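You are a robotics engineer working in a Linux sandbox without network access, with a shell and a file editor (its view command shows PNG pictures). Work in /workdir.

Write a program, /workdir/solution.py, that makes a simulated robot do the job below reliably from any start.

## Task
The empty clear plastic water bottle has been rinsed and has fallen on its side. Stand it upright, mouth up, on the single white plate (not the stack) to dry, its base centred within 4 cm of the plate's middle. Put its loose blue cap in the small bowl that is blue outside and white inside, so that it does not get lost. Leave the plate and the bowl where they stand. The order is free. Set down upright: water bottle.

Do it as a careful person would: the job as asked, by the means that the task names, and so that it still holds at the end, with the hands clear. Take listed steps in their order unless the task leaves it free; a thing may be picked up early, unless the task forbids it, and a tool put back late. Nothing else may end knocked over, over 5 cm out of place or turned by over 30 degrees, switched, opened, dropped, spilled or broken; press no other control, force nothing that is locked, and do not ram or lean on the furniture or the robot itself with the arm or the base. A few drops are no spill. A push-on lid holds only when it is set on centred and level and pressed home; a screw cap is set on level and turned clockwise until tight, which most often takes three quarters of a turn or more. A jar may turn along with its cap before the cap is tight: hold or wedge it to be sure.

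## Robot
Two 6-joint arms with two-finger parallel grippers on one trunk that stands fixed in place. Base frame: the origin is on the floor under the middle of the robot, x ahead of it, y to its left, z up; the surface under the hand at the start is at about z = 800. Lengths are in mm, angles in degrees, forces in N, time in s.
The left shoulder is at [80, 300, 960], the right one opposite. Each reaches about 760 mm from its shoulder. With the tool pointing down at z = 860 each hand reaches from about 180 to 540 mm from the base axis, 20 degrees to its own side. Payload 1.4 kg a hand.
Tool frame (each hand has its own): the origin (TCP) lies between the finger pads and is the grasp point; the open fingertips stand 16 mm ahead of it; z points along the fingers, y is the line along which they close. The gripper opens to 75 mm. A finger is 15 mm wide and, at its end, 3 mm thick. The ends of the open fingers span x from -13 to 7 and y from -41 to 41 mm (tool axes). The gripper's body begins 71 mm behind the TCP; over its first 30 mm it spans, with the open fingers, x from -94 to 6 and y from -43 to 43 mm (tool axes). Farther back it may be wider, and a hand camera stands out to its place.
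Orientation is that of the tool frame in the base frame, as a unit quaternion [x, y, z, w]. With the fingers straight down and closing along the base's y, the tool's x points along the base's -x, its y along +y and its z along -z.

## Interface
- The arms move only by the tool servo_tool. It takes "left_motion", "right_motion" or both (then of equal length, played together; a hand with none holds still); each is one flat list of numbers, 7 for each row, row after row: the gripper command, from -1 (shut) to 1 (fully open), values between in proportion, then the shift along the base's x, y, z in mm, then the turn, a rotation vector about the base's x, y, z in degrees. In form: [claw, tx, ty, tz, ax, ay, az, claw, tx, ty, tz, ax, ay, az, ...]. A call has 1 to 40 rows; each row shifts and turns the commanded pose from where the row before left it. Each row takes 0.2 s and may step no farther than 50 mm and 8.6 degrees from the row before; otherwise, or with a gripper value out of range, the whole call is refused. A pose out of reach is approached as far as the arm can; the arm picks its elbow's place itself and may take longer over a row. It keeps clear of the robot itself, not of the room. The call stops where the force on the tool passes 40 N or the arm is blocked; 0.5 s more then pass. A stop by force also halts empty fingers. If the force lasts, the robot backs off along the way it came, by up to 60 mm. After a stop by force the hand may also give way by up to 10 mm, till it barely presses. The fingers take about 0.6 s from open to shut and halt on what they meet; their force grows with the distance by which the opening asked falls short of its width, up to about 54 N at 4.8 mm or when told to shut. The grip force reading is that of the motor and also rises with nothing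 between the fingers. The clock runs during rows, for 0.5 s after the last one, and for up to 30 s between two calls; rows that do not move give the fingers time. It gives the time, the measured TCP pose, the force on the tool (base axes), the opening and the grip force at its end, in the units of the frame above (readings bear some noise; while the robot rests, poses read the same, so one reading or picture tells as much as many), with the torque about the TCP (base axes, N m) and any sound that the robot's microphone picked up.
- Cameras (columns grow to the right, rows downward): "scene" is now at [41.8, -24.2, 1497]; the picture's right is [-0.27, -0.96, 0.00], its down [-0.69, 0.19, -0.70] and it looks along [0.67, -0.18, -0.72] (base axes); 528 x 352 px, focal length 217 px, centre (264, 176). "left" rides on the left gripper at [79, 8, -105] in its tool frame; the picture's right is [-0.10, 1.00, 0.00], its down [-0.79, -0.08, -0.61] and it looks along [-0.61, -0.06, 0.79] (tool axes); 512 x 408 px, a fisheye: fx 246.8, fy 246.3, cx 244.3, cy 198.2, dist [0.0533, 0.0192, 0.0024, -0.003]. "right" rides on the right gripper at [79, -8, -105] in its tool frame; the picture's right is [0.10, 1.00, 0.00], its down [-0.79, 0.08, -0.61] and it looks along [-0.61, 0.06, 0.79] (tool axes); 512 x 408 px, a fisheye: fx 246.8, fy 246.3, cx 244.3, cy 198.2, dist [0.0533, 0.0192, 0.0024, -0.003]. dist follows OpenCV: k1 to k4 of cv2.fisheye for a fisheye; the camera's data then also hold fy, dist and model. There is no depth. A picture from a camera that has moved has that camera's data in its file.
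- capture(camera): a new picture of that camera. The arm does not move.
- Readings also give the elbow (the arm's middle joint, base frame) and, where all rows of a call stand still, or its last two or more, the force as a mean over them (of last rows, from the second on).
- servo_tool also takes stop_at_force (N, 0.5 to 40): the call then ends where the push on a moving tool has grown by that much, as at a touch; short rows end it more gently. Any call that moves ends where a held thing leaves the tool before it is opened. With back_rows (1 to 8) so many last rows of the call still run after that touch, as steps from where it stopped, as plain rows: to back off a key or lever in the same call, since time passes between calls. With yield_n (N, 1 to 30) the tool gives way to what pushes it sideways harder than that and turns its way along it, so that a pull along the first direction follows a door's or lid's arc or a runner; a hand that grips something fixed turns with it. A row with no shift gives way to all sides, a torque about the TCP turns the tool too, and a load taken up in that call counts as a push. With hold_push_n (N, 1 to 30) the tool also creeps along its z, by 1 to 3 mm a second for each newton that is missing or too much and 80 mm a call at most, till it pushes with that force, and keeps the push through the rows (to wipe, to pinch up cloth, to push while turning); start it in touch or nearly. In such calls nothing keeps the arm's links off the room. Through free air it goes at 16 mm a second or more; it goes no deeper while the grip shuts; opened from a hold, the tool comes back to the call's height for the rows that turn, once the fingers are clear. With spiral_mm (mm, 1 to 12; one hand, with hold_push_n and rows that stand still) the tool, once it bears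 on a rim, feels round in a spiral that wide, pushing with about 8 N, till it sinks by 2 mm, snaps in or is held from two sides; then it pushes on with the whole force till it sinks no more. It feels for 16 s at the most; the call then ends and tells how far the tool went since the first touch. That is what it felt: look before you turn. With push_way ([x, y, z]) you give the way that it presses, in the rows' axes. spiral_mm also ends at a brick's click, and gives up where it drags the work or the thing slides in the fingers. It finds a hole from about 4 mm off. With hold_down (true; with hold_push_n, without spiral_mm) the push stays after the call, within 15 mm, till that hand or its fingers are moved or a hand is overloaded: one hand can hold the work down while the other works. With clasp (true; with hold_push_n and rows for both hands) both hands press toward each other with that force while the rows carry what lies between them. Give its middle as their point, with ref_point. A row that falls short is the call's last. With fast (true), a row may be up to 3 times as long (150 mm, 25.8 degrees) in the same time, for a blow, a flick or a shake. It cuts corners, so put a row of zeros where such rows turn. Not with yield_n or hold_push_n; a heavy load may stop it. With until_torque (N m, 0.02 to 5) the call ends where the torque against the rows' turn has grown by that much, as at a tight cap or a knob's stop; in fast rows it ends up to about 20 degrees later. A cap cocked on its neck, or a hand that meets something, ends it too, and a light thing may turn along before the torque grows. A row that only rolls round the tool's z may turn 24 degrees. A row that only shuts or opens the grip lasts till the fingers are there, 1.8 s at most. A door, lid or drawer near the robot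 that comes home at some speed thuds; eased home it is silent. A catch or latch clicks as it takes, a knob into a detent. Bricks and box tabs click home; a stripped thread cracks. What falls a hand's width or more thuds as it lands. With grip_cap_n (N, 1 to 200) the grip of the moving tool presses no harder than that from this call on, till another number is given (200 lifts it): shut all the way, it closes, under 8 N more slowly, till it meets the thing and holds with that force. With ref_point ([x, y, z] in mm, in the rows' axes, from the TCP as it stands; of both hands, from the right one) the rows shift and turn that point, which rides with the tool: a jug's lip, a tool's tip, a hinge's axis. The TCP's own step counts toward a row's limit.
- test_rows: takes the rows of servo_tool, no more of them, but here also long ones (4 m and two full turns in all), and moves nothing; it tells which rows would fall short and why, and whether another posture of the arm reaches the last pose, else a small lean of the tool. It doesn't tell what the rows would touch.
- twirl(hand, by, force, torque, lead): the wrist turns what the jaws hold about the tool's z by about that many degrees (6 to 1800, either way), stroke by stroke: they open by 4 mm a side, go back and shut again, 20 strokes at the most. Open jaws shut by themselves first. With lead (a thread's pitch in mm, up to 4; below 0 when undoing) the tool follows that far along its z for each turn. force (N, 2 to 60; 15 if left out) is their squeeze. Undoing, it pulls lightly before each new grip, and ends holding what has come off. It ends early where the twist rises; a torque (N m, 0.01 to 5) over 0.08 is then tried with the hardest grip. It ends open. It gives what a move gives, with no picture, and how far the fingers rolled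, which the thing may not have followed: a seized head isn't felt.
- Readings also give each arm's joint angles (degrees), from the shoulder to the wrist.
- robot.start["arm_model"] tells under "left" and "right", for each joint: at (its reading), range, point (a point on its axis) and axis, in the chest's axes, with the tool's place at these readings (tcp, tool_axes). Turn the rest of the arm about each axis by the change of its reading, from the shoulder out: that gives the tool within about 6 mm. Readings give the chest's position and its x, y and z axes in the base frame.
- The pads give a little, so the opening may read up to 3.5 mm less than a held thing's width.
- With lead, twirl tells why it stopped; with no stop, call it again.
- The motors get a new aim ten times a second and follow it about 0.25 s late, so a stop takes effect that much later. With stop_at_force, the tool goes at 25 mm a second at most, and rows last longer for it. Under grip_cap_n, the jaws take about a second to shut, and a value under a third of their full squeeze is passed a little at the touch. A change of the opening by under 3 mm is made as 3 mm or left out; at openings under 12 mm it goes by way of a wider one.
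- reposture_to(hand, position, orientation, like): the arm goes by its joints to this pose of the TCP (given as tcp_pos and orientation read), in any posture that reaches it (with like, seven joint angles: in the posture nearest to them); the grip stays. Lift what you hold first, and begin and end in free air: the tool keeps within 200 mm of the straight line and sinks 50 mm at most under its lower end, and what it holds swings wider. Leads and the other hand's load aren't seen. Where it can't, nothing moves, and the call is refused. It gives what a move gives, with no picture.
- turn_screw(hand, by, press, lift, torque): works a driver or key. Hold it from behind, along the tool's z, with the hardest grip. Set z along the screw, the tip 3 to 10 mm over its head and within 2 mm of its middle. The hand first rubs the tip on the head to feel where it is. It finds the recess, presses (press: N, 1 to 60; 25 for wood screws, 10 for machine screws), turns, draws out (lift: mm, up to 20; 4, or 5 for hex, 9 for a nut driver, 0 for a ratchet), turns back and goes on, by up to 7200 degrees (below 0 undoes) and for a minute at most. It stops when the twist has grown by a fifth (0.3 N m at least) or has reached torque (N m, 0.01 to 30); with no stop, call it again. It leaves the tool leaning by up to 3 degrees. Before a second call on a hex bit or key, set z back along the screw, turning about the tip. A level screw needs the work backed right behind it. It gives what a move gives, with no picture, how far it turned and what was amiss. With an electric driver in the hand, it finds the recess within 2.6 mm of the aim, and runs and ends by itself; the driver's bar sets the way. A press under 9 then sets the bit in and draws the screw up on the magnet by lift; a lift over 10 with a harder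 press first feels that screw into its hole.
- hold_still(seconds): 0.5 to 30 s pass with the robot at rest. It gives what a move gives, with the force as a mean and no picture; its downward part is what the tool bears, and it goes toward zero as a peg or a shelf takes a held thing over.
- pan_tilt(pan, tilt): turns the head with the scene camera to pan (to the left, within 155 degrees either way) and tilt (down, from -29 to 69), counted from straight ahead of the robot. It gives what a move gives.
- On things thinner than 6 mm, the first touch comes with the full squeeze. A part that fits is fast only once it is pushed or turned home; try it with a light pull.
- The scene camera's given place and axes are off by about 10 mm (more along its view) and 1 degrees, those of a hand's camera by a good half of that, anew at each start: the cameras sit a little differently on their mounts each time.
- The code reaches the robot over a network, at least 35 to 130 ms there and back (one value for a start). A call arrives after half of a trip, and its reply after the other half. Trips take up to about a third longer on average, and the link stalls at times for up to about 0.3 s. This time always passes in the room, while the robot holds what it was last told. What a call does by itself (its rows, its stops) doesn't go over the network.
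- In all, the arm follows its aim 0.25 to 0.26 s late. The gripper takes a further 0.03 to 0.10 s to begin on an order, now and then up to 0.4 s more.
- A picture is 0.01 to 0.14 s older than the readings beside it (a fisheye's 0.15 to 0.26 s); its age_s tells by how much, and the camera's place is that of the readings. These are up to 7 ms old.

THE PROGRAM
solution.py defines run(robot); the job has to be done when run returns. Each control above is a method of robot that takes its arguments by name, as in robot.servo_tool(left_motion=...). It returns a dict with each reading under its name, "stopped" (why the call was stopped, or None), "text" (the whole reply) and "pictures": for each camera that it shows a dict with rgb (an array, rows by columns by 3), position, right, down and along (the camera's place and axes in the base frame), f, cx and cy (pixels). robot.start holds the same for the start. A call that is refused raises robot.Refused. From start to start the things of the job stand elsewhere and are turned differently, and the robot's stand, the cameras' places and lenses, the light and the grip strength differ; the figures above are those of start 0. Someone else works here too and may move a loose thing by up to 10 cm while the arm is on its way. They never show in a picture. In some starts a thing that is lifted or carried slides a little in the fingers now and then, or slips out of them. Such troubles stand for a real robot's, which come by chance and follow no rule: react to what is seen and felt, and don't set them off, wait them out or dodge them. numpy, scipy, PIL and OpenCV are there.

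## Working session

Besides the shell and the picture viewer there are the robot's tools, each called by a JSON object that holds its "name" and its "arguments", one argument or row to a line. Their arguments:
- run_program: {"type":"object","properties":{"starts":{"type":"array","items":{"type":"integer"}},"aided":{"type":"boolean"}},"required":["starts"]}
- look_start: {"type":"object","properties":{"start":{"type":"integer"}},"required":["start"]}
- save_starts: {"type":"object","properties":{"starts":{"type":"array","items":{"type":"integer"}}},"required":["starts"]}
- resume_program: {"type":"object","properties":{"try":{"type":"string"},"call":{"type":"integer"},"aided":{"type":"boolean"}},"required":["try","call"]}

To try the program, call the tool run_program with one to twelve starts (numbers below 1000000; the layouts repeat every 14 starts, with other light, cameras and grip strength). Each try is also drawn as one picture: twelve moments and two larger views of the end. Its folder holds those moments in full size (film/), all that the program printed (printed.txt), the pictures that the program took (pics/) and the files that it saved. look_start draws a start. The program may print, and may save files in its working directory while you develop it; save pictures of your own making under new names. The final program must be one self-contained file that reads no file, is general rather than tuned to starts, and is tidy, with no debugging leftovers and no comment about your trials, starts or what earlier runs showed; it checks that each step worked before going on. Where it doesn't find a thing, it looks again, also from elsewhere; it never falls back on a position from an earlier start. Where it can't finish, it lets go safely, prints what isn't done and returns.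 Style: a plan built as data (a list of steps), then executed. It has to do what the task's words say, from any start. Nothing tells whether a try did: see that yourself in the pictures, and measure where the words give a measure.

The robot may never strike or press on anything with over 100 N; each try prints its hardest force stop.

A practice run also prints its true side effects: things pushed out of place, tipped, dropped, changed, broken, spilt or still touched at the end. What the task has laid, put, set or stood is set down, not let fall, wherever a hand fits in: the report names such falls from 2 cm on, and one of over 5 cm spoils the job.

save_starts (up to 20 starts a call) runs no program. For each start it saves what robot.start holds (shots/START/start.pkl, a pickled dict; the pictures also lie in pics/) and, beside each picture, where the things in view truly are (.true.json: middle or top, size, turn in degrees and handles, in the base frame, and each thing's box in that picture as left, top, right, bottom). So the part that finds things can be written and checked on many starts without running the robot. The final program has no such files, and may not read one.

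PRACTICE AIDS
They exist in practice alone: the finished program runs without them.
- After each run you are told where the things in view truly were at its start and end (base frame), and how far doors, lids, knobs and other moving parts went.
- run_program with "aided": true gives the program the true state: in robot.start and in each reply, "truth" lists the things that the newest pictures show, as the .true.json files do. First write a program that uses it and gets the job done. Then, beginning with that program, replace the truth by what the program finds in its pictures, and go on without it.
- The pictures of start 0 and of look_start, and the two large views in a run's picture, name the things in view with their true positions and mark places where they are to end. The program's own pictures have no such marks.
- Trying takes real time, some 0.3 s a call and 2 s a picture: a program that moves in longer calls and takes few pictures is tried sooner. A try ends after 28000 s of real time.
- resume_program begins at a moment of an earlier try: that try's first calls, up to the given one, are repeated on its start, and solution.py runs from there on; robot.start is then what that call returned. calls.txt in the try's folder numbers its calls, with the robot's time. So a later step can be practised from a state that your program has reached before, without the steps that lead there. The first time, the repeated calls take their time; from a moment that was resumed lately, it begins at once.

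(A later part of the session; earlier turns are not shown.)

{"name": "run_program", "arguments": {
  "starts": [22,26,28,29,30,31,32,33,34,35,36,39],
  "aided": true
}}

```text
start 22: the program ran to its end; ended at 127 s after 72 calls; force stops 0; side effects: none; picture: runs/010_start22/film.png
truly, at the start (base frame, mm): water bottle middle [532.0, 86.0, 836.0], turned -179.0 degrees; side plate middle [567.0, -74.0, 810.0], turned -145.0 degrees; lid middle [450.0, -250.0, 806.0], turned -90.0 degrees; rice bowl middle [504.0, -385.0, 829.0], turned 138.0 degrees; sink stopper middle [530.0, 230.0, 813.0], turned 0.0 degrees; top left unit drawer middle [499.0, 555.0, 689.0], slid to 0.0 (shut 0.0, open 273.0); sesame oil bottle middle [766.0, 441.0, 870.0], turned -30.0 degrees; bottle cap middle [766.0, 441.0, 917.0], turned -30.0 degrees; blue colander middle [801.0, -446.0, 860.0], turned -90.0 degrees; second left unit drawer middle [499.0, 555.0, 555.0], slid to 0.0 (shut 0.0, open 273.0); vinegar bottle middle [821.0, 399.0, 880.0], turned -20.0 degrees; bottle cap middle [821.0, 399.0, 954.0], turned -20.0 degrees; chilli oil bottle middle [813.0, 456.0, 877.0], turned -50.0 degrees; bottle cap middle [813.0, 456.0, 930.0], turned -50.0 degrees
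truly, at the end (base frame, mm): water bottle middle [561.0, -76.0, 913.0], turned -70.0 degrees; side plate middle [567.0, -74.0, 810.0], turned -145.0 degrees; lid middle [504.0, -385.0, 814.0], turned -108.0 degrees; rice bowl middle [504.0, -385.0, 829.0], turned 138.0 degrees; sink stopper middle [530.0, 230.0, 813.0], turned 0.0 degrees; top left unit drawer middle [499.0, 555.0, 689.0], slid to 0.0 (shut 0.0, open 273.0); bottle cap middle [766.0, 441.0, 917.0], turned -30.0 degrees; top right unit drawer middle [499.0, -725.0, 688.0], slid to 0.0 (shut 0.0, open 273.0)
truly, parts that move: top left unit drawer slides from 0 (shut) to 273 (open) mm: 0 at the start, 0 to 0 on the way, 0 at the end; second left unit drawer slides from 0 (shut) to 273 (open) mm: 0 at the start, 0 to 0 on the way, 0 at the end; top right unit drawer slides from 0 (shut) to 273 (open) mm: 0 at the start, 0 to 0 on the way, 0 at the end; right sink cupboard door turns from 0 (shut) to 108 (open) degrees: 0 at the start, 0 to 0 on the way, 0 at the end; second right unit drawer slides from 0 (shut) to 273 (open) mm: 0 at the start, 0 to 0 on the way, 0 at the end; left sink cupboard door turns from 0 (shut) to 108 (open) degrees: 0 at the start, 0 to 0 on the way, 0 at the end
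Done: the bottle stands on the plate, the cap is in the bowl.

start 26: the program ran to its end; ended at 124 s after 71 calls; force stops 0; side effects: none; picture: runs/010_start26/film.png
truly, at the start (base frame, mm): water bottle middle [525.0, 113.0, 848.0], turned 55.0 degrees; side plate middle [538.0, 31.0, 810.0], turned -107.0 degrees; lid middle [450.0, -200.0, 806.0], turned -90.0 degrees; rice bowl middle [534.0, -305.0, 829.0], turned -179.0 degrees; sink stopper middle [530.0, 280.0, 813.0], turned 0.0 degrees; top left unit drawer middle [499.0, 605.0, 689.0], slid to 0.0 (shut 0.0, open 273.0); sesame oil bottle middle [766.0, 491.0, 870.0], turned -30.0 degrees; bottle cap middle [766.0, 491.0, 917.0], turned -30.0 degrees; blue colander middle [801.0, -396.0, 860.0], turned -90.0 degrees; top right unit drawer middle [499.0, -675.0, 688.0], slid to 0.0 (shut 0.0, open 273.0); vinegar bottle middle [821.0, 449.0, 880.0], turned -20.0 degrees
truly, at the end (base frame, mm): water bottle middle [532.0, 34.0, 913.0], turned -51.0 degrees; side plate middle [538.0, 31.0, 810.0], turned -107.0 degrees; lid middle [529.0, -306.0, 814.0], turned -105.0 degrees; rice bowl middle [534.0, -305.0, 829.0], turned -179.0 degrees; sink stopper middle [530.0, 280.0, 813.0], turned 0.0 degrees; top left unit drawer middle [499.0, 605.0, 689.0], slid to 0.0 (shut 0.0, open 273.0); top right unit drawer middle [499.0, -675.0, 688.0], slid to 0.0 (shut 0.0, open 273.0); bottle cap middle [766.0, 491.0, 917.0], turned -30.0 degrees
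truly, parts that move: top left unit drawer slides from 0 (shut) to 273 (open) mm: 0 at the start, 0 to 0 on the way, 0 at the end; top right unit drawer slides from 0 (shut) to 273 (open) mm: 0 at the start, 0 to 0 on the way, 0 at the end; right sink cupboard door turns from 0 (shut) to 108 (open) degrees: 0 at the start, 0 to 0 on the way, 0 at the end; left sink cupboard door turns from 0 (shut) to 108 (open) degrees: 0 at the start, 0 to 0 on the way, 0 at the end
Done: the bottle stands on the plate, the cap is in the bowl.

start 28: the program ran to its end; ended at 125 s after 67 calls; force stops 0; side effects: none; picture: runs/010_start28/film.png
truly, at the start (base frame, mm): water bottle middle [530.0, 135.0, 837.0], turned -111.0 degrees; side plate middle [489.0, -22.0, 810.0], turned 6.0 degrees; lid middle [450.0, -200.0, 806.0], turned -90.0 degrees; rice bowl middle [455.0, -305.0, 829.0], turned -83.0 degrees; sink stopper middle [530.0, 280.0, 813.0], turned 0.0 degrees; top left unit drawer middle [499.0, 605.0, 689.0], slid to 0.0 (shut 0.0, open 273.0); sesame oil bottle middle [766.0, 491.0, 870.0], turned -30.0 degrees; bottle cap middle [766.0, 491.0, 917.0], turned -30.0 degrees; blue colander middle [801.0, -396.0, 860.0], turned -90.0 degrees; top right unit drawer middle [499.0, -675.0, 688.0], slid to 0.0 (shut 0.0, open 273.0); vinegar bottle middle [821.0, 449.0, 880.0], turned -20.0 degrees
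truly, at the end (base frame, mm): water bottle middle [487.0, -20.0, 913.0], turned -52.0 degrees; side plate middle [489.0, -22.0, 810.0], turned 6.0 degrees; lid middle [453.0, -305.0, 814.0], turned -14.0 degrees; rice bowl middle [455.0, -305.0, 829.0], turned -83.0 degrees; sink stopper middle [530.0, 280.0, 813.0], turned 0.0 degrees; top left unit drawer middle [499.0, 605.0, 689.0], slid to 0.0 (shut 0.0, open 273.0); top right unit drawer middle [499.0, -675.0, 688.0], slid to 0.0 (shut 0.0, open 273.0)
truly, parts that move: top left unit drawer slides from 0 (shut) to 273 (open) mm: 0 at the start, 0 to 0 on the way, 0 at the end; top right unit drawer slides from 0 (shut) to 273 (open) mm: 0 at the start, 0 to 0 on the way, 0 at the end; right sink cupboard door turns from 0 (shut) to 108 (open) degrees: 0 at the start, 0 to 0 on the way, 0 at the end; left sink cupboard door turns from 0 (shut) to 108 (open) degrees: 0 at the start, 0 to 0 on the way, 0 at the end
Done: the bottle stands on the plate, the cap is in the bowl.

start 29: the program ran to its end; ended at 201 s after 114 calls; force stops 0; side effects: none; picture: runs/010_start29/film.png
truly, at the start (base frame, mm): water bottle middle [535.0, 103.0, 843.0], turned 141.0 degrees; side plate middle [538.0, 46.0, 810.0], turned 144.0 degrees; lid middle [450.0, -200.0, 806.0], turned -90.0 degrees; rice bowl middle [481.0, -373.0, 829.0], turned -103.0 degrees; sink stopper middle [530.0, 280.0, 813.0], turned 0.0 degrees; top left unit drawer middle [499.0, 605.0, 689.0], slid to 0.0 (shut 0.0, open 273.0); sesame oil bottle middle [766.0, 491.0, 870.0], turned -30.0 degrees; bottle cap middle [766.0, 491.0, 917.0], turned -30.0 degrees; blue colander middle [801.0, -396.0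, 860.0], turned -90.0 degrees; top right unit drawer middle [499.0, -675.0, 688.0], slid to 0.0 (shut 0.0, open 273.0); vinegar bottle middle [821.0, 449.0, 880.0], turned -20.0 degrees
truly, at the end (base frame, mm): water bottle middle [541.0, 44.0, 913.0], turned -56.0 degrees; side plate middle [538.0, 46.0, 810.0], turned 144.0 degrees; lid middle [478.0, -373.0, 814.0], turned -113.0 degrees; rice bowl middle [481.0, -373.0, 829.0], turned -103.0 degrees; sink stopper middle [530.0, 280.0, 813.0], turned 0.0 degrees; top left unit drawer middle [499.0, 605.0, 689.0], slid to 0.0 (shut 0.0, open 273.0); top right unit drawer middle [499.0, -675.0, 688.0], slid to 0.0 (shut 0.0, open 273.0); bottle cap middle [766.0, 491.0, 917.0], turned -30.0 degrees
truly, parts that move: top left unit drawer slides from 0 (shut) to 273 (open) mm: 0 at the start, 0 to 0 on the way, 0 at the end; top right unit drawer slides from 0 (shut) to 273 (open) mm: 0 at the start, 0 to 0 on the way, 0 at the end; right sink cupboard door turns from 0 (shut) to 108 (open) degrees: 0 at the start, 0 to 0 on the way, 0 at the end; second right unit drawer slides from 0 (shut) to 273 (open) mm: 0 at the start, 0 to 0 on the way, 0 at the end; left sink cupboard door turns from 0 (shut) to 108 (open) degrees: 0 at the start, 0 to 0 on the way, 0 at the end
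Done: the bottle stands on the plate, the cap is in the bowl.

start 30: the program ran to its end; ended at 125 s after 70 calls; force stops 0; side effects: none; picture: runs/010_start30/film.png
truly, at the start (base frame, mm): water bottle middle [580.0, 96.0, 841.0], turned -164.0 degrees; side plate middle [601.0, -49.0, 810.0], turned -46.0 degrees; lid middle [500.0, -250.0, 806.0], turned -90.0 degrees; rice bowl middle [528.0, -425.0, 829.0], turned -19.0 degrees; sink stopper middle [580.0, 230.0, 813.0], turned 0.0 degrees; top left unit drawer middle [549.0, 555.0, 689.0], slid to 0.0 (shut 0.0, open 273.0); sesame oil bottle middle [816.0, 441.0, 870.0], turned -30.0 degrees; bottle cap middle [816.0, 441.0, 917.0], turned -30.0 degrees; second left unit drawer middle [549.0, 555.0, 555.0], slid to 0.0 (shut 0.0, open 273.0)
truly, at the end (base frame, mm): water bottle middle [604.0, -49.0, 913.0], turned -67.0 degrees; side plate middle [601.0, -49.0, 810.0], turned -47.0 degrees; lid middle [524.0, -425.0, 814.0], turned -112.0 degrees; rice bowl middle [528.0, -425.0, 829.0], turned -19.0 degrees; sink stopper middle [580.0, 230.0, 813.0], turned 0.0 degrees; top left unit drawer middle [549.0, 555.0, 689.0], slid to 0.0 (shut 0.0, open 273.0)
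truly, parts that move: top left unit drawer slides from 0 (shut) to 273 (open) mm: 0 at the start, 0 to 0 on the way, 0 at the end; second left unit drawer slides from 0 (shut) to 273 (open) mm: 0 at the start, 0 to 0 on the way, 0 at the end; top right unit drawer slides from 0 (shut) to 273 (open) mm: 0 at the start, 0 to 0 on the way, 0 at the end; right sink cupboard door turns from 0 (shut) to 108 (open) degrees: 0 at the start, 0 to 0 on the way, 0 at the end; second right unit drawer slides from 0 (shut) to 273 (open) mm: 0 at the start, 0 to 0 on the way, 0 at the end; left sink cupboard door turns from 0 (shut) to 108 (open) degrees: 0 at the start, 0 to 0 on the way, 0 at the end
Done: the bottle stands on the plate, the cap is in the bowl.

start 31: the program ran to its end; ended at 121 s after 68 calls; force stops 0; side effects: none; picture: runs/010_start31/film.png
truly, at the start (base frame, mm): water bottle middle [485.0, 132.0, 834.0], turned 176.0 degrees; side plate middle [434.0, -56.0, 810.0], turned -98.0 degrees; lid middle [400.0, -200.0, 806.0], turned -90.0 degrees; rice bowl middle [472.0, -295.0, 829.0], turned 179.0 degrees; sink stopper middle [480.0, 280.0, 813.0], turned 0.0 degrees; top left unit drawer middle [449.0, 605.0, 689.0], slid to 0.0 (shut 0.0, open 273.0); blue colander middle [751.0, -396.0, 860.0], turned -90.0 degrees; sesame oil bottle middle [716.0, 491.0, 870.0], turned -30.0 degrees; bottle cap middle [716.0, 491.0, 917.0], turned -30.0 degrees; vinegar bottle middle [771.0, 449.0, 880.0], turned -20.0 degrees; bottle cap middle [771.0, 449.0, 954.0], turned -20.0 degrees; chilli oil bottle middle [763.0, 506.0, 877.0], turned -50.0 degrees; bottle cap middle [763.0, 506.0, 930.0], turned -50.0 degrees;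 top right unit drawer middle [449.0, -675.0, 688.0], slid to 0.0 (shut 0.0, open 273.0); jar lid middle [738.0, 578.0, 902.0], turned -90.0 degrees; pepper jar middle [738.0, 578.0, 863.0], turned -90.0 degrees
truly, at the end (base frame, mm): water bottle middle [435.0, -47.0, 913.0], turned -71.0 degrees; side plate middle [434.0, -56.0, 810.0], turned -98.0 degrees; lid middle [473.0, -294.0, 814.0], turned -117.0 degrees; rice bowl middle [472.0, -295.0, 829.0], turned 179.0 degrees; sink stopper middle [480.0, 280.0, 813.0], turned 0.0 degrees; top left unit drawer middle [449.0, 605.0, 689.0], slid to 0.0 (shut 0.0, open 273.0); bottle cap middle [716.0, 491.0, 917.0], turned -30.0 degrees; top right unit drawer middle [449.0, -675.0, 688.0], slid to 0.0 (shut 0.0, open 273.0); sesame oil bottle middle [716.0, 491.0, 870.0], turned -30.0 degrees; nail brush middle [630.0, -670.0, 817.0], turned -75.0 degrees; bottle cap middle [771.0, 449.0, 954.0], turned -20.0 degrees; jar lid middle [738.0, 578.0, 902.0], turned -90.0 degrees; bottle cap middle [763.0, 506.0, 930.0], turned -50.0 degrees; blue colander middle [751.0, -396.0, 860.0], turned -90.0 degrees
truly, parts that move: top left unit drawer slides from 0 (shut) to 273 (open) mm: 0 at the start, 0 to 0 on the way, 0 at the end; top right unit drawer slides from 0 (shut) to 273 (open) mm: 0 at the start, 0 to 0 on the way, 0 at the end; right sink cupboard door turns from 0 (shut) to 108 (open) degrees: 0 at the start, 0 to 0 on the way, 0 at the end; left sink cupboard door turns from 0 (shut) to 108 (open) degrees: 0 at the start, 0 to 0 on the way, 0 at the end
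Done: the bottle stands on the plate, the cap is in the bowl.

start 32: the program ran to its end; ended at 123 s after 70 calls; force stops 0; side effects: none; picture: runs/010_start32/film.png
truly, at the start (base frame, mm): water bottle middle [530.0, 186.0, 840.0], turned -97.0 degrees; side plate middle [489.0, 40.0, 810.0], turned -84.0 degrees; lid middle [450.0, -150.0, 806.0], turned -90.0 degrees; rice bowl middle [508.0, -336.0, 829.0], turned -169.0 degrees; sink stopper middle [530.0, 330.0, 813.0], turned 0.0 degrees; top right unit drawer middle [499.0, -625.0, 688.0], slid to 0.0 (shut 0.0, open 273.0); blue colander middle [801.0, -346.0, 860.0], turned -90.0 degrees; top left unit drawer middle [499.0, 655.0, 689.0], slid to 0.0 (shut 0.0, open 273.0); nail brush middle [680.0, -620.0, 817.0], turned -75.0 degrees; sesame oil bottle middle [766.0, 541.0, 870.0], turned -30.0 degrees; bottle cap middle [766.0, 541.0, 917.0], turned -30.0 degrees
truly, at the end (base frame, mm): water bottle middle [483.0, 49.0, 913.0], turned -45.0 degrees; side plate middle [489.0, 40.0, 810.0], turned -84.0 degrees; lid middle [507.0, -336.0, 814.0], turned -115.0 degrees; rice bowl middle [508.0, -336.0, 829.0], turned -169.0 degrees; sink stopper middle [530.0, 330.0, 813.0], turned 0.0 degrees; top right unit drawer middle [499.0, -625.0, 688.0], slid to 0.0 (shut 0.0, open 273.0); top left unit drawer middle [499.0, 655.0, 689.0], slid to 0.0 (shut 0.0, open 273.0); nail brush middle [680.0, -620.0, 817.0], turned -75.0 degrees
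truly, parts that move: top right unit drawer slides from 0 (shut) to 273 (open) mm: 0 at the start, 0 to 0 on the way, 0 at the end; top left unit drawer slides from 0 (shut) to 273 (open) mm: 0 at the start, 0 to 0 on the way, 0 at the end; right sink cupboard door turns from 0 (shut) to 108 (open) degrees: 0 at the start, 0 to 0 on the way, 0 at the end; second right unit drawer slides from 0 (shut) to 273 (open) mm: 0 at the start, 0 to 0 on the way, 0 at the end; left sink cupboard door turns from 0 (shut) to 108 (open) degrees: 0 at the start, 0 to 0 on the way, 0 at the end
Done: the bottle stands on the plate, the cap is in the bowl.

start 33: the program ran to its end; ended at 123 s after 69 calls; force stops 0; side effects: none; picture: runs/010_start33/film.png
truly, at the start (base frame, mm): water bottle middle [538.0, 197.0, 844.0], turned -166.0 degrees; side plate middle [544.0, 57.0, 810.0], turned -160.0 degrees; lid middle [450.0, -150.0, 806.0], turned -90.0 degrees; rice bowl middle [493.0, -263.0, 829.0], turned -22.0 degrees; sink stopper middle [530.0, 330.0, 813.0], turned 0.0 degrees; top right unit drawer middle [499.0, -625.0, 688.0], slid to 0.0 (shut 0.0, open 273.0); blue colander middle [801.0, -346.0, 860.0], turned -90.0 degrees; top left unit drawer middle [499.0, 655.0, 689.0], slid to 0.0 (shut 0.0, open 273.0); nail brush middle [680.0, -620.0, 817.0], turned -75.0 degrees; sesame oil bottle middle [766.0, 541.0, 870.0], turned -30.0 degrees; bottle cap middle [766.0, 541.0, 917.0], turned -30.0 degrees
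truly, at the end (base frame, mm): water bottle middle [545.0, 65.0, 913.0], turned -47.0 degrees; side plate middle [544.0, 57.0, 810.0], turned -160.0 degrees; lid middle [494.0, -264.0, 814.0], turned -95.0 degrees; rice bowl middle [493.0, -263.0, 829.0], turned -22.0 degrees; sink stopper middle [530.0, 330.0, 813.0], turned 0.0 degrees; top right unit drawer middle [499.0, -625.0, 688.0], slid to 0.0 (shut 0.0, open 273.0); top left unit drawer middle [499.0, 655.0, 689.0], slid to 0.0 (shut 0.0, open 273.0); nail brush middle [680.0, -620.0, 817.0], turned -75.0 degrees
truly, parts that move: top right unit drawer slides from 0 (shut) to 273 (open) mm: 0 at the start, 0 to 0 on the way, 0 at the end; top left unit drawer slides from 0 (shut) to 273 (open) mm: 0 at the start, 0 to 0 on the way, 0 at the end; right sink cupboard door turns from 0 (shut) to 108 (open) degrees: 0 at the start, 0 to 0 on the way, 0 at the end; left sink cupboard door turns from 0 (shut) to 108 (open) degrees: 0 at the start, 0 to 0 on the way, 0 at the end
Done: the bottle stands on the plate, the cap is in the bowl.

start 34: the program ran to its end; ended at 131 s after 73 calls; force stops 0; side effects: none; picture: runs/010_start34/film.png
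truly, at the start (base frame, mm): water bottle middle [535.0, 132.0, 834.0], turned 176.0 degrees; side plate middle [537.0, -56.0, 810.0], turned -94.0 degrees; lid middle [450.0, -200.0, 806.0], turned -90.0 degrees; rice bowl middle [550.0, -270.0, 829.0], turned -90.0 degrees; sink stopper middle [530.0, 280.0, 813.0], turned 0.0 degrees; top left unit drawer middle [499.0, 605.0, 689.0], slid to 0.0 (shut 0.0, open 273.0); sesame oil bottle middle [766.0, 491.0, 870.0], turned -30.0 degrees; bottle cap middle [766.0, 491.0, 917.0], turned -30.0 degrees; blue colander middle [801.0, -396.0, 860.0], turned -90.0 degrees; top right unit drawer middle [499.0, -675.0, 688.0], slid to 0.0 (shut 0.0, open 273.0); vinegar bottle middle [821.0, 449.0, 880.0], turned -20.0 degrees
truly, at the end (base frame, mm): water bottle middle [541.0, -46.0, 913.0], turned -54.0 degrees; side plate middle [537.0, -56.0, 810.0], turned -94.0 degrees; lid middle [550.0, -270.0, 814.0], turned -98.0 degrees; rice bowl middle [550.0, -270.0, 829.0], turned -90.0 degrees; sink stopper middle [530.0, 280.0, 813.0], turned 0.0 degrees; top left unit drawer middle [499.0, 605.0, 689.0], slid to 0.0 (shut 0.0, open 273.0); top right unit drawer middle [499.0, -675.0, 688.0], slid to 0.0 (shut 0.0, open 273.0)
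truly, parts that move: top left unit drawer slides from 0 (shut) to 273 (open) mm: 0 at the start, 0 to 0 on the way, 0 at the end; top right unit drawer slides from 0 (shut) to 273 (open) mm: 0 at the start, 0 to 0 on the way, 0 at the end; right sink cupboard door turns from 0 (shut) to 108 (open) degrees: 0 at the start, 0 to 0 on the way, 0 at the end; left sink cupboard door turns from 0 (shut) to 108 (open) degrees: 0 at the start, 0 to 0 on the way, 0 at the end
Done: the bottle stands on the plate, the cap is in the bowl.

start 35: the program ran to its end; ended at 377 s after 195 calls; force stops 0; side effects: none; picture: runs/010_start35/film.png
truly, at the start (base frame, mm): water bottle middle [537.0, 115.0, 847.0], turned 134.0 degrees; side plate middle [532.0, 35.0, 810.0], turned 60.0 degrees; lid middle [450.0, -200.0, 806.0], turned -90.0 degrees; rice bowl middle [495.0, -325.0, 829.0], turned -37.0 degrees; sink stopper middle [530.0, 280.0, 813.0], turned 0.0 degrees; top left unit drawer middle [499.0, 605.0, 689.0], slid to 0.0 (shut 0.0, open 273.0); blue colander middle [801.0, -396.0, 860.0], turned -90.0 degrees; sesame oil bottle middle [766.0, 491.0, 870.0], turned -30.0 degrees; bottle cap middle [766.0, 491.0, 917.0], turned -30.0 degrees; top right unit drawer middle [499.0, -675.0, 688.0], slid to 0.0 (shut 0.0, open 273.0)
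truly, at the end (base frame, mm): water bottle middle [529.0, 22.0, 913.0], turned -27.0 degrees; side plate middle [532.0, 35.0, 810.0], turned 60.0 degrees; lid middle [498.0, -326.0, 814.0], turned -106.0 degrees; rice bowl middle [495.0, -325.0, 829.0], turned -37.0 degrees; sink stopper middle [530.0, 280.0, 813.0], turned 0.0 degrees; top left unit drawer middle [499.0, 605.0, 689.0], slid to 0.0 (shut 0.0, open 273.0); top right unit drawer middle [499.0, -675.0, 688.0], slid to 0.0 (shut 0.0, open 273.0); bottle cap middle [766.0, 491.0, 917.0], turned -30.0 degrees
truly, parts that move: top left unit drawer slides from 0 (shut) to 273 (open) mm: 0 at the start, 0 to 0 on the way, 0 at the end; top right unit drawer slides from 0 (shut) to 273 (open) mm: 0 at the start, 0 to 0 on the way, 0 at the end; right sink cupboard door turns from 0 (shut) to 108 (open) degrees: 0 at the start, 0 to 0 on the way, 0 at the end; second right unit drawer slides from 0 (shut) to 273 (open) mm: 0 at the start, 0 to 0 on the way, 0 at the end
Setback while trying to stand the bottle on the plate: the bottle is no longer where it was
Setback while trying to stand the bottle on the plate: the bottle is no longer where it was
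Setback while trying to stand the bottle on the plate: the bottle is no longer where it was
   !! truth moved 136 water bottle [512.0, 57.0, 914.0] [508.0, 59.0, 913.0]
Setback while trying to stand the bottle on the plate: the result does not look right
Done: the bottle stands on the plate, the cap is in the bowl.

start 36: the program ran to its end; ended at 130 s after 73 calls; force stops 0; side effects: none; picture: runs/010_start36/film.png
truly, at the start (base frame, mm): water bottle middle [532.0, 87.0, 836.0], turned -180.0 degrees; side plate middle [567.0, -74.0, 810.0], turned -145.0 degrees; lid middle [450.0, -250.0, 806.0], turned -90.0 degrees; rice bowl middle [504.0, -385.0, 829.0], turned 138.0 degrees; sink stopper middle [530.0, 230.0, 813.0], turned 0.0 degrees; top left unit drawer middle [499.0, 555.0, 689.0], slid to 0.0 (shut 0.0, open 273.0); sesame oil bottle middle [766.0, 441.0, 870.0], turned -30.0 degrees; bottle cap middle [766.0, 441.0, 917.0], turned -30.0 degrees; blue colander middle [801.0, -446.0, 860.0], turned -90.0 degrees; second left unit drawer middle [499.0, 555.0, 555.0], slid to 0.0 (shut 0.0, open 273.0); vinegar bottle middle [821.0, 399.0, 880.0], turned -20.0 degrees; bottle cap middle [821.0, 399.0, 954.0], turned -20.0 degrees; chilli oil bottle middle [813.0, 456.0, 877.0], turned -50.0 degrees; bottle cap middle [813.0, 456.0, 930.0], turned -50.0 degrees
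truly, at the end (base frame, mm): water bottle middle [557.0, -74.0, 913.0], turned -74.0 degrees; side plate middle [567.0, -74.0, 810.0], turned -145.0 degrees; lid middle [505.0, -386.0, 814.0], turned -111.0 degrees; rice bowl middle [504.0, -385.0, 829.0], turned 138.0 degrees; sink stopper middle [530.0, 230.0, 813.0], turned 0.0 degrees; top left unit drawer middle [499.0, 555.0, 689.0], slid to 0.0 (shut 0.0, open 273.0); bottle cap middle [766.0, 441.0, 917.0], turned -30.0 degrees
truly, parts that move: top left unit drawer slides from 0 (shut) to 273 (open) mm: 0 at the start, 0 to 0 on the way, 0 at the end; second left unit drawer slides from 0 (shut) to 273 (open) mm: 0 at the start, 0 to 0 on the way, 0 at the end; top right unit drawer slides from 0 (shut) to 273 (open) mm: 0 at the start, 0 to 0 on the way, 0 at the end; right sink cupboard door turns from 0 (shut) to 108 (open) degrees: 0 at the start, 0 to 0 on the way, 0 at the end; second right unit drawer slides from 0 (shut) to 273 (open) mm: 0 at the start, 0 to 0 on the way, 0 at the end; left sink cupboard door turns from 0 (shut) to 108 (open) degrees: 0 at the start, 0 to 0 on the way, 0 at the end
Done: the bottle stands on the plate, the cap is in the bowl.

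start 39: the program ran to its end; ended at 129 s after 71 calls; force stops 0; side effects: none; picture: runs/010_start39/film.png
truly, at the start (base frame, mm): water bottle middle [535.0, 132.0, 834.0], turned 176.0 degrees; side plate middle [548.0, -67.0, 810.0], turned 91.0 degrees; lid middle [450.0, -200.0, 806.0], turned -90.0 degrees; rice bowl middle [514.0, -329.0, 829.0], turned 73.0 degrees; sink stopper middle [530.0, 280.0, 813.0], turned 0.0 degrees; top left unit drawer middle [499.0, 605.0, 689.0], slid to 0.0 (shut 0.0, open 273.0); sesame oil bottle middle [766.0, 491.0, 870.0], turned -30.0 degrees; bottle cap middle [766.0, 491.0, 917.0], turned -30.0 degrees; blue colander middle [801.0, -396.0, 860.0], turned -90.0 degrees; top right unit drawer middle [499.0, -675.0, 688.0], slid to 0.0 (shut 0.0, open 273.0); vinegar bottle middle [821.0, 449.0, 880.0], turned -20.0 degrees
truly, at the end (base frame, mm): water bottle middle [559.0, -68.0, 913.0], turned -62.0 degrees; side plate middle [548.0, -67.0, 810.0], turned 91.0 degrees; lid middle [513.0, -329.0, 814.0], turned -106.0 degrees; rice bowl middle [514.0, -329.0, 829.0], turned 73.0 degrees; sink stopper middle [530.0, 280.0, 813.0], turned 0.0 degrees; top left unit drawer middle [499.0, 605.0, 689.0], slid to 0.0 (shut 0.0, open 273.0); top right unit drawer middle [499.0, -675.0, 688.0], slid to 0.0 (shut 0.0, open 273.0); bottle cap middle [766.0, 491.0, 917.0], turned -30.0 degrees
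truly, parts that move: top left unit drawer slides from 0 (shut) to 273 (open) mm: 0 at the start, 0 to 0 on the way, 0 at the end; top right unit drawer slides from 0 (shut) to 273 (open) mm: 0 at the start, 0 to 0 on the way, 0 at the end; right sink cupboard door turns from 0 (shut) to 108 (open) degrees: 0 at the start, 0 to 0 on the way, 0 at the end; second right unit drawer slides from 0 (shut) to 273 (open) mm: 0 at the start, 0 to 0 on the way, 0 at the end; left sink cupboard door turns from 0 (shut) to 108 (open) degrees: 0 at the start, 0 to 0 on the way, 0 at the end
Done: the bottle stands on the plate, the cap is in the bowl.
```

```bash
cd /workdir && ls && wc -l parts/* && cat runs/010_start29/trace.txt | cut -c1-220 | head -150
```

```text
build.sh
clean.py
kin_dev.py
lib_dev.py
parts
parts_v1
pics
runs
shots
solution.py
start0
   41 parts/a0_const.py
  165 parts/a_geom.py
  296 parts/b_see.py
   51 parts/c_kin.py
  198 parts/d_arm.py
   94 parts/e_job.py
  338 parts/f_steps.py
   83 parts/x_exp1.py
   67 parts/x_exp2.py
   81 parts/z_dev.py
 1414 total
1 t3 left travel [ 330.  435. 1000.] err [ 0.1  0.2 -2. ] 0.4deg slack 13 lean 15 gap 75.0
2 t5 right travel [ 330. -435. 1000.] err [ 0.4  0.5 -0.5] 0.6deg slack 13 lean 15 gap 75.0
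     hint plate 0.44 at [508.  47. 818.] err [-29.5   1.4  -0.9]  | plate 0.29 at [ 726. -148.  819.] err [ 187.5 -194.     0.3]  | plate 0.26 at [ 701. -119.  819.] err [ 163.3 -164.7   -0.1] 
     hint bowl 0.85 at [ 457. -357.  857.] err [-24.2  16.5   0.2]  | bowl 0.30 at [ 595. -611.  857.] err [ 114.4 -238.4   -0.2] 
     hint 
     hint cap 0.77 at [ 425. -189.  806.] err [-25.   11.5  -0.4]  | cap 0.37 at [536. 152. 806.] err [ 86.  352.    0.2]  | cap 0.36 at [513. 154. 806.] err [ 63.4 353.6  -0.2] 
5 t11 right travel [ 438. -354.  955.] err [-1.5  0.  -0.2] 0.3deg slack 13 lean 10 gap 75.0
6   look cap_is_in_bowl/seek/view_of skew [ 0.6 -1.4 -1.3]
     sight bowl 0.71 at [ 484. -373.  858.] err [ 3.1 -0.4  1.1] 
7 t15 right travel [ 399. -196.  958.] err [ 0.5  0.5 -1.5] 0.3deg slack 13 lean 10 gap 75.0
8   look find_cap/seek/view_of skew [ 0.1 -1.  -1.4]
     sight cap 0.81 at [ 450. -199.  805.] err [-0.   1.5 -1.1] 
     sight plate 0.76 at [534.  44. 823.] err [-3.9 -2.1  3.9] 
9 grip 54.0 -> 54.0 0.0
10 t19 right travel [ 428. -204.  881.] err [ 1.4 -0.5  0.6] 0.2deg slack 35 lean 15 gap 54.0
11   look grasp_cap skew [ 0.3 -1.  -1.6]
     track cap 0.79 at [ 451. -200.  804.] err [ 1.4 -0.4 -1.9] 
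13 t22 right slide [ 440. -203.  837.] err [ 0.1 -0.6 -1.1] 0.3deg slack 43 lean 15 gap 54.0
14   look grasp_cap skew [-0.2 -0.9 -1.4]
     track cap 0.75 at [ 451. -200.  805.] err [ 0.9 -0.1 -1.3] 
17 t27 right slide [ 445. -202.  817.] err [-1.7 -1.   0.3] 0.4deg slack 46 lean 15 gap 54.0
18   look grasp_cap skew [-0.2 -0.8 -1.3]
     track cap 0.71 at [ 451. -198.  805.] err [ 0.6  2.3 -1.1] 
19 grip 0 -> 30.5 16.0
20 t33 right slide [ 444. -203.  862.] err [ 0.4 -1.4 -3. ] 0.5deg slack 37 lean 14 gap 30.5
21 t35 right travel [ 475. -372.  907.] err [-1.3 -0.2 -1.8] 0.3deg slack 30 lean 18 gap 30.8
22   look carry_cap skew [-0.3 -1.1 -1.5]
     sight bowl 0.62 at [ 484. -374.  857.] err [ 3.4 -0.8 -0.5] 
24 t40 right slide [ 476. -372.  828.] err [1.  0.4 0.6] 0.2deg slack 46 lean 18 gap 30.8
25 grip 39.0 -> 38.8 0.1
26 t44 right slide [ 476. -372.  902.] err [ 0.   0.4 -4.1] 0.5deg slack 31 lean 18 gap 38.8
27 grip 75.0 -> 74.8 0.2
28 t47 right travel [ 466. -371.  955.] err [-0.6  0.5 -0.2] 0.5deg slack 7 lean 10 gap 74.8
29   look cap_is_in_bowl/seek/view_of skew [-0.4 -0.8 -1.8]
     sight bowl 0.67 at [ 484. -372.  856.] err [ 2.7  0.6 -0.5] 
30 t50 right travel [ 330. -435. 1000.] err [ 0.  -0.8 -0.1] 0.3deg slack 13 lean 15 gap 74.8
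31 t54 left travel [447.  91. 989.] err [-1.3  1.  -1.1] 0.4deg slack 44 lean 38 gap 75.0
32   look bottle_is_on_plate/seek/view_of skew [-1.   3.5  1.5]
     sight plate 0.61 at [538.  36. 822.] err [-0.2 -9.8  2.9] 
33 t59 left travel [ 330.  435. 1000.] err [-0.7  0.3 -0.6] 0.2deg slack 16 lean 15 gap 75.0
34 t62 right travel [ 401. -121. 1009.] err [-0.5 -1.9 -0.4] 0.4deg slack 6 lean 15 gap 74.8
35   look find_bottle/seek/view_of skew [ 0.5 -0.8 -1.5]
     sight bottle none
36 t67 right travel [ 531. -125.  998.] err [-1.1  0.2  1.5] 0.2deg slack 8 lean 25 gap 74.8
37   look find_bottle/seek/view_of skew [-0.3 -1.  -1.7]
     sight bottle none
38 t73 right travel [ 330. -435. 1000.] err [-0.8 -0.9 -0.7] 0.3deg slack 12 lean 15 gap 74.8
39 t76 left travel [ 401.  120. 1009.] err [0.  0.3 0.1] 0.2deg slack 11 lean 15 gap 75.0
40   look find_bottle/seek/view_of skew [-0.8  4.3  1. ]
     sight bottle 0.47 at [556.  80. 808.] err [ 21.1 -22.7 -35.3] tilt 97.9/103 hd -94
41 t80 left travel [513. 116. 973.] err [-0.2 -0.5  1.1] 0.7deg slack 8 lean 16 gap 75.0
42   look find_bottle/seek/view_of skew [-0.5  4.4  1.5]
     sight bottle 0.55 at [539.  99. 841.] err [ 4.  -4.1 -2. ] tilt 102.9/103 hd -92
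     sight plate 0.76 at [541.  40. 819.] err [ 2.8 -5.6  0.2] 
     grasp left (12, 22, 1, 0) margin 2.8 inward [ 0.4  0.2 -0.9]
     grasp left (-12, 22, 1, 3.0) margin 9.6 inward [ 0.2  0.2 -1. ]
43 grip 75.0 -> 75.0 0.1
44 t88 left travel [515.  96. 947.] err [ 0.4  0.2 -1.2] 0.2deg slack 5 lean 13 gap 75.0
45   look bring_bottle_round/pick_bottle skew [4.3 2.7 1.2]
     track bottle 0.55 at [537.  94. 842.] err [ 1.6 -8.9 -0.7] tilt 102.6/103 hd -91
     grasp left (-12, 22, 1, 3.0) margin 10.4 inward [ 0.2  0.2 -1. ]
46 t90 left slide [527.  89. 898.] err [-1.6 -0.3 -0.8] 0.2deg slack 15 lean 10 gap 75.0
47   look bring_bottle_round/pick_bottle skew [4.  2.8 1.8]
     track bottle 0.53 at [534.  93. 842.] err [-1.1 -9.5 -1.4] tilt 102.7/103 hd -92
50 t95 left slide [533.  89. 846.] err [ 5.  -3.3  4.9] 1.3deg slack 24 lean 10 gap 75.0
51   look bring_bottle_round/pick_bottle skew [4.  3.2 1.8]
     track bottle 0.53 at [536.  95. 843.] err [ 0.1 -7.6 -0.5] tilt 103.1/103 hd -91
52 grip 0 -> 60.5 5.3
53 t100 left slide [538.  86. 900.] err [-1.8  1.5 -2. ] 0.6deg slack 13 lean 11 gap 60.5
54   look bring_bottle_round/pick_bottle/outer/held_bottle skew [4.  2.8 1.7]
     held bottle 0.89 at [539.  92. 889.] err [  2.8 -12.6  -3.8] tilt 101.1/103 hd -91 grip [ 0.8  0.8 10.4] slant [ 0.7 11. ]
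55 t105 left travel [537.  36. 884.] err [-1.1  0.3  0.7] 0.1deg slack 13 lean 16 gap 60.5
56   look bring_bottle_round/outer/held_bottle skew [4.5 1.6 0.1]
     held bottle 0.85 at [539.  37. 875.] err [  2.3 -13.1  -1.3] tilt 86.5/90 hd -119 grip [ 0.3  0.9 10.6] slant [ 0.7 10. ]
72 touched [873.9, 868.7, 865.7, 860.5, 857.8, 855.7, 854.5, 852.6, 850.6, 850.4, 849.8, 850.3]
73 grip 75.0 -> 74.8 0.1
75 t128 left slide [536.  54. 908.] err [0.5 0.6 0.7] 0.3deg slack 12 lean 17 gap 74.8
76 t133 left travel [497.  77. 991.] err [-0.2  0.3 -1.8] 0.3deg slack 7 lean 21 gap 74.8
77   look bring_bottle_round/find_bottle/seek/view_of skew [-0.1  4.3  1.7]
     sight bottle 0.61 at [541.  39. 840.] err [  3.4 -10.6  -2. ] tilt 93.3/95 hd -118
     sight plate 0.74 at [538.  35. 821.] err [ -0.4 -10.5   2.2] 
     grasp left (12, 22, 1, 0) margin 7.3 inward [ 0.2 -0.1 -1. ]
78 grip 75.0 -> 74.8 0.1
79 t141 left travel [503.  22. 943.] err [-0.5  0.   0.2] 0.3deg slack 3 lean 21 gap 74.8
80   look grasp_bottle/pick_bottle skew [1.8 3.4 2.1]
     track bottle 0.68 at [545.  39. 849.] err [  7.3 -11.3   7.2] tilt 95.1/95 hd -117
     grasp left (12, 22, 1, 0) margin 12.0 inward [ 0.3 -0.  -1. ]
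81 t143 left slide [524.  26. 902.] err [-0.4 -1.5  0.8] 0.1deg slack 13 lean 22 gap 74.8
82   look grasp_bottle/pick_bottle skew [2.8 3.1 2.6]
     track bottle 0.71 at [541.  42. 847.] err [ 3.1 -7.7  5.5] tilt 95.3/95 hd -117
85 t148 left slide [537.  37. 852.] err [ 0.2 -0.4 -0.3] 0.1deg slack 25 lean 22 gap 74.8
86   look grasp_bottle/pick_bottle skew [2.6 3.1 2.4]
     track bottle 0.61 at [536.  40. 847.] err [-2.5 -9.9  4.6] tilt 96.0/95 hd -118
87 grip 0 -> 60.0 5.1
88 t153 left slide [538.  37. 902.] err [-0.2  0.7  0.9] 0.3deg slack 14 lean 22 gap 60.0
89   look grasp_bottle/pick_bottle/outer/held_bottle skew [3.2 2.8 2.3]
     held bottle 0.86 at [539.  38. 900.] err [ -0.2 -11.2   3.4] tilt 94.9/95 hd -118 grip [-4.1  1.   0.5] slant [ -1.1 -12.4]
90 t162 left travel [536.  35. 955.] err [-0.4  1.2 -3.2] 0.6deg slack 37 lean 78 gap 60.0
91   look turn_bottle/outer/held_bottle skew [0.2 4.6 1.3]
     held bottle 0.72 at [539.  33. 945.] err [ -5.4 -11.2  -0.1] tilt 1.3/4 hd -24 grip [-6.9 -1.7  3. ] slant [ -1.1 -13.5]
     stayed True plate 0.74 at [538.  35. 821.] err [ -0.4 -10.5   2.2]  [array([-26.9,  15.9,   0. ]), array([-25.,  10.,   0.]), array([-29.3,  11.2,  -0. ])]
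93 t165 left slide [534.  39. 933.] err [-0.5 -1.7  0.2] 0.4deg slack 33 lean 76 gap 60.0
94   look lower_bottle/outer/held_bottle skew [0.1 4.1 1.9]
     held bottle 0.72 at [537.  34. 936.] err [ -5.9 -10.4   2.3] tilt 0.7/3 hd -162 grip [-6.4 -1.8  3.2] slant [ -1.1 -13.6]
102 touched [964.5, 964.5, 954.3, 954.3, 949.9, 945.8, 942.2, 938.4, 933.8, 933.1, 932.9, 933.8]
103   look lower_bottle/outer/held_bottle skew [-0.3  4.2  1.7]
     held bottle 0.73 at [539.  33. 916.] err [ -6.  -10.3   2.9] tilt 1.3/2 hd 161 grip [-6.8 -1.8  3. ] slant [ -0.9 -13.5]
104 grip 75.0 -> 75.0 0.1
105 t179 left slide [476.  69. 929.] err [-2.3  1.  -7.8] 1.3deg slack 20 lean 78 gap 75.0
106 t182 left travel [451.  83. 987.] err [-0.1  0.4 -1. ] 0.2deg slack 48 lean 38 gap 75.0
107   look bottle_is_on_plate/seek/view_of skew [-0.1  5.   1.1]
     sight plate 0.60 at [532.  37. 817.] err [-5.7 -9.2 -2.3] 
108 t187 left travel [ 330.  435. 1000.] err [-0.8 -0.6 -2.3] 0.4deg slack 17 lean 15 gap 75.0
109 t189 right travel [ 465. -369.  955.] err [-0.8 -1.4  0.1] 0.3deg slack 8 lean 10 gap 74.8
110   look cap_is_in_bowl/seek/view_of skew [-0.2 -0.8 -1.6]
     sight bowl 0.67 at [ 484. -371.  857.] err [ 3.   1.8 -0.5] 
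111 t192 right travel [ 330. -435. 1000.] err [-0.6  0.5 -1.2] 0.2deg slack 13 lean 15 gap 74.8
112 t196 left travel [446.  85. 983.] err [-0.4 -0.7 -2.8] 0.2deg slack 48 lean 38 gap 75.0
113   look bottle_is_on_plate/seek/view_of skew [-0.6  4.4  1.3]
     sight plate 0.59 at [534.  36. 819.] err [ -4.3 -10.    0.1] 
114 t201 left travel [ 330.  435. 1000.] err [ 0.6  0.1 -1.7] 0.3deg slack 17 lean 15 gap 75.0
Done: the bottle stands on the plate, the cap is in the bowl.
```

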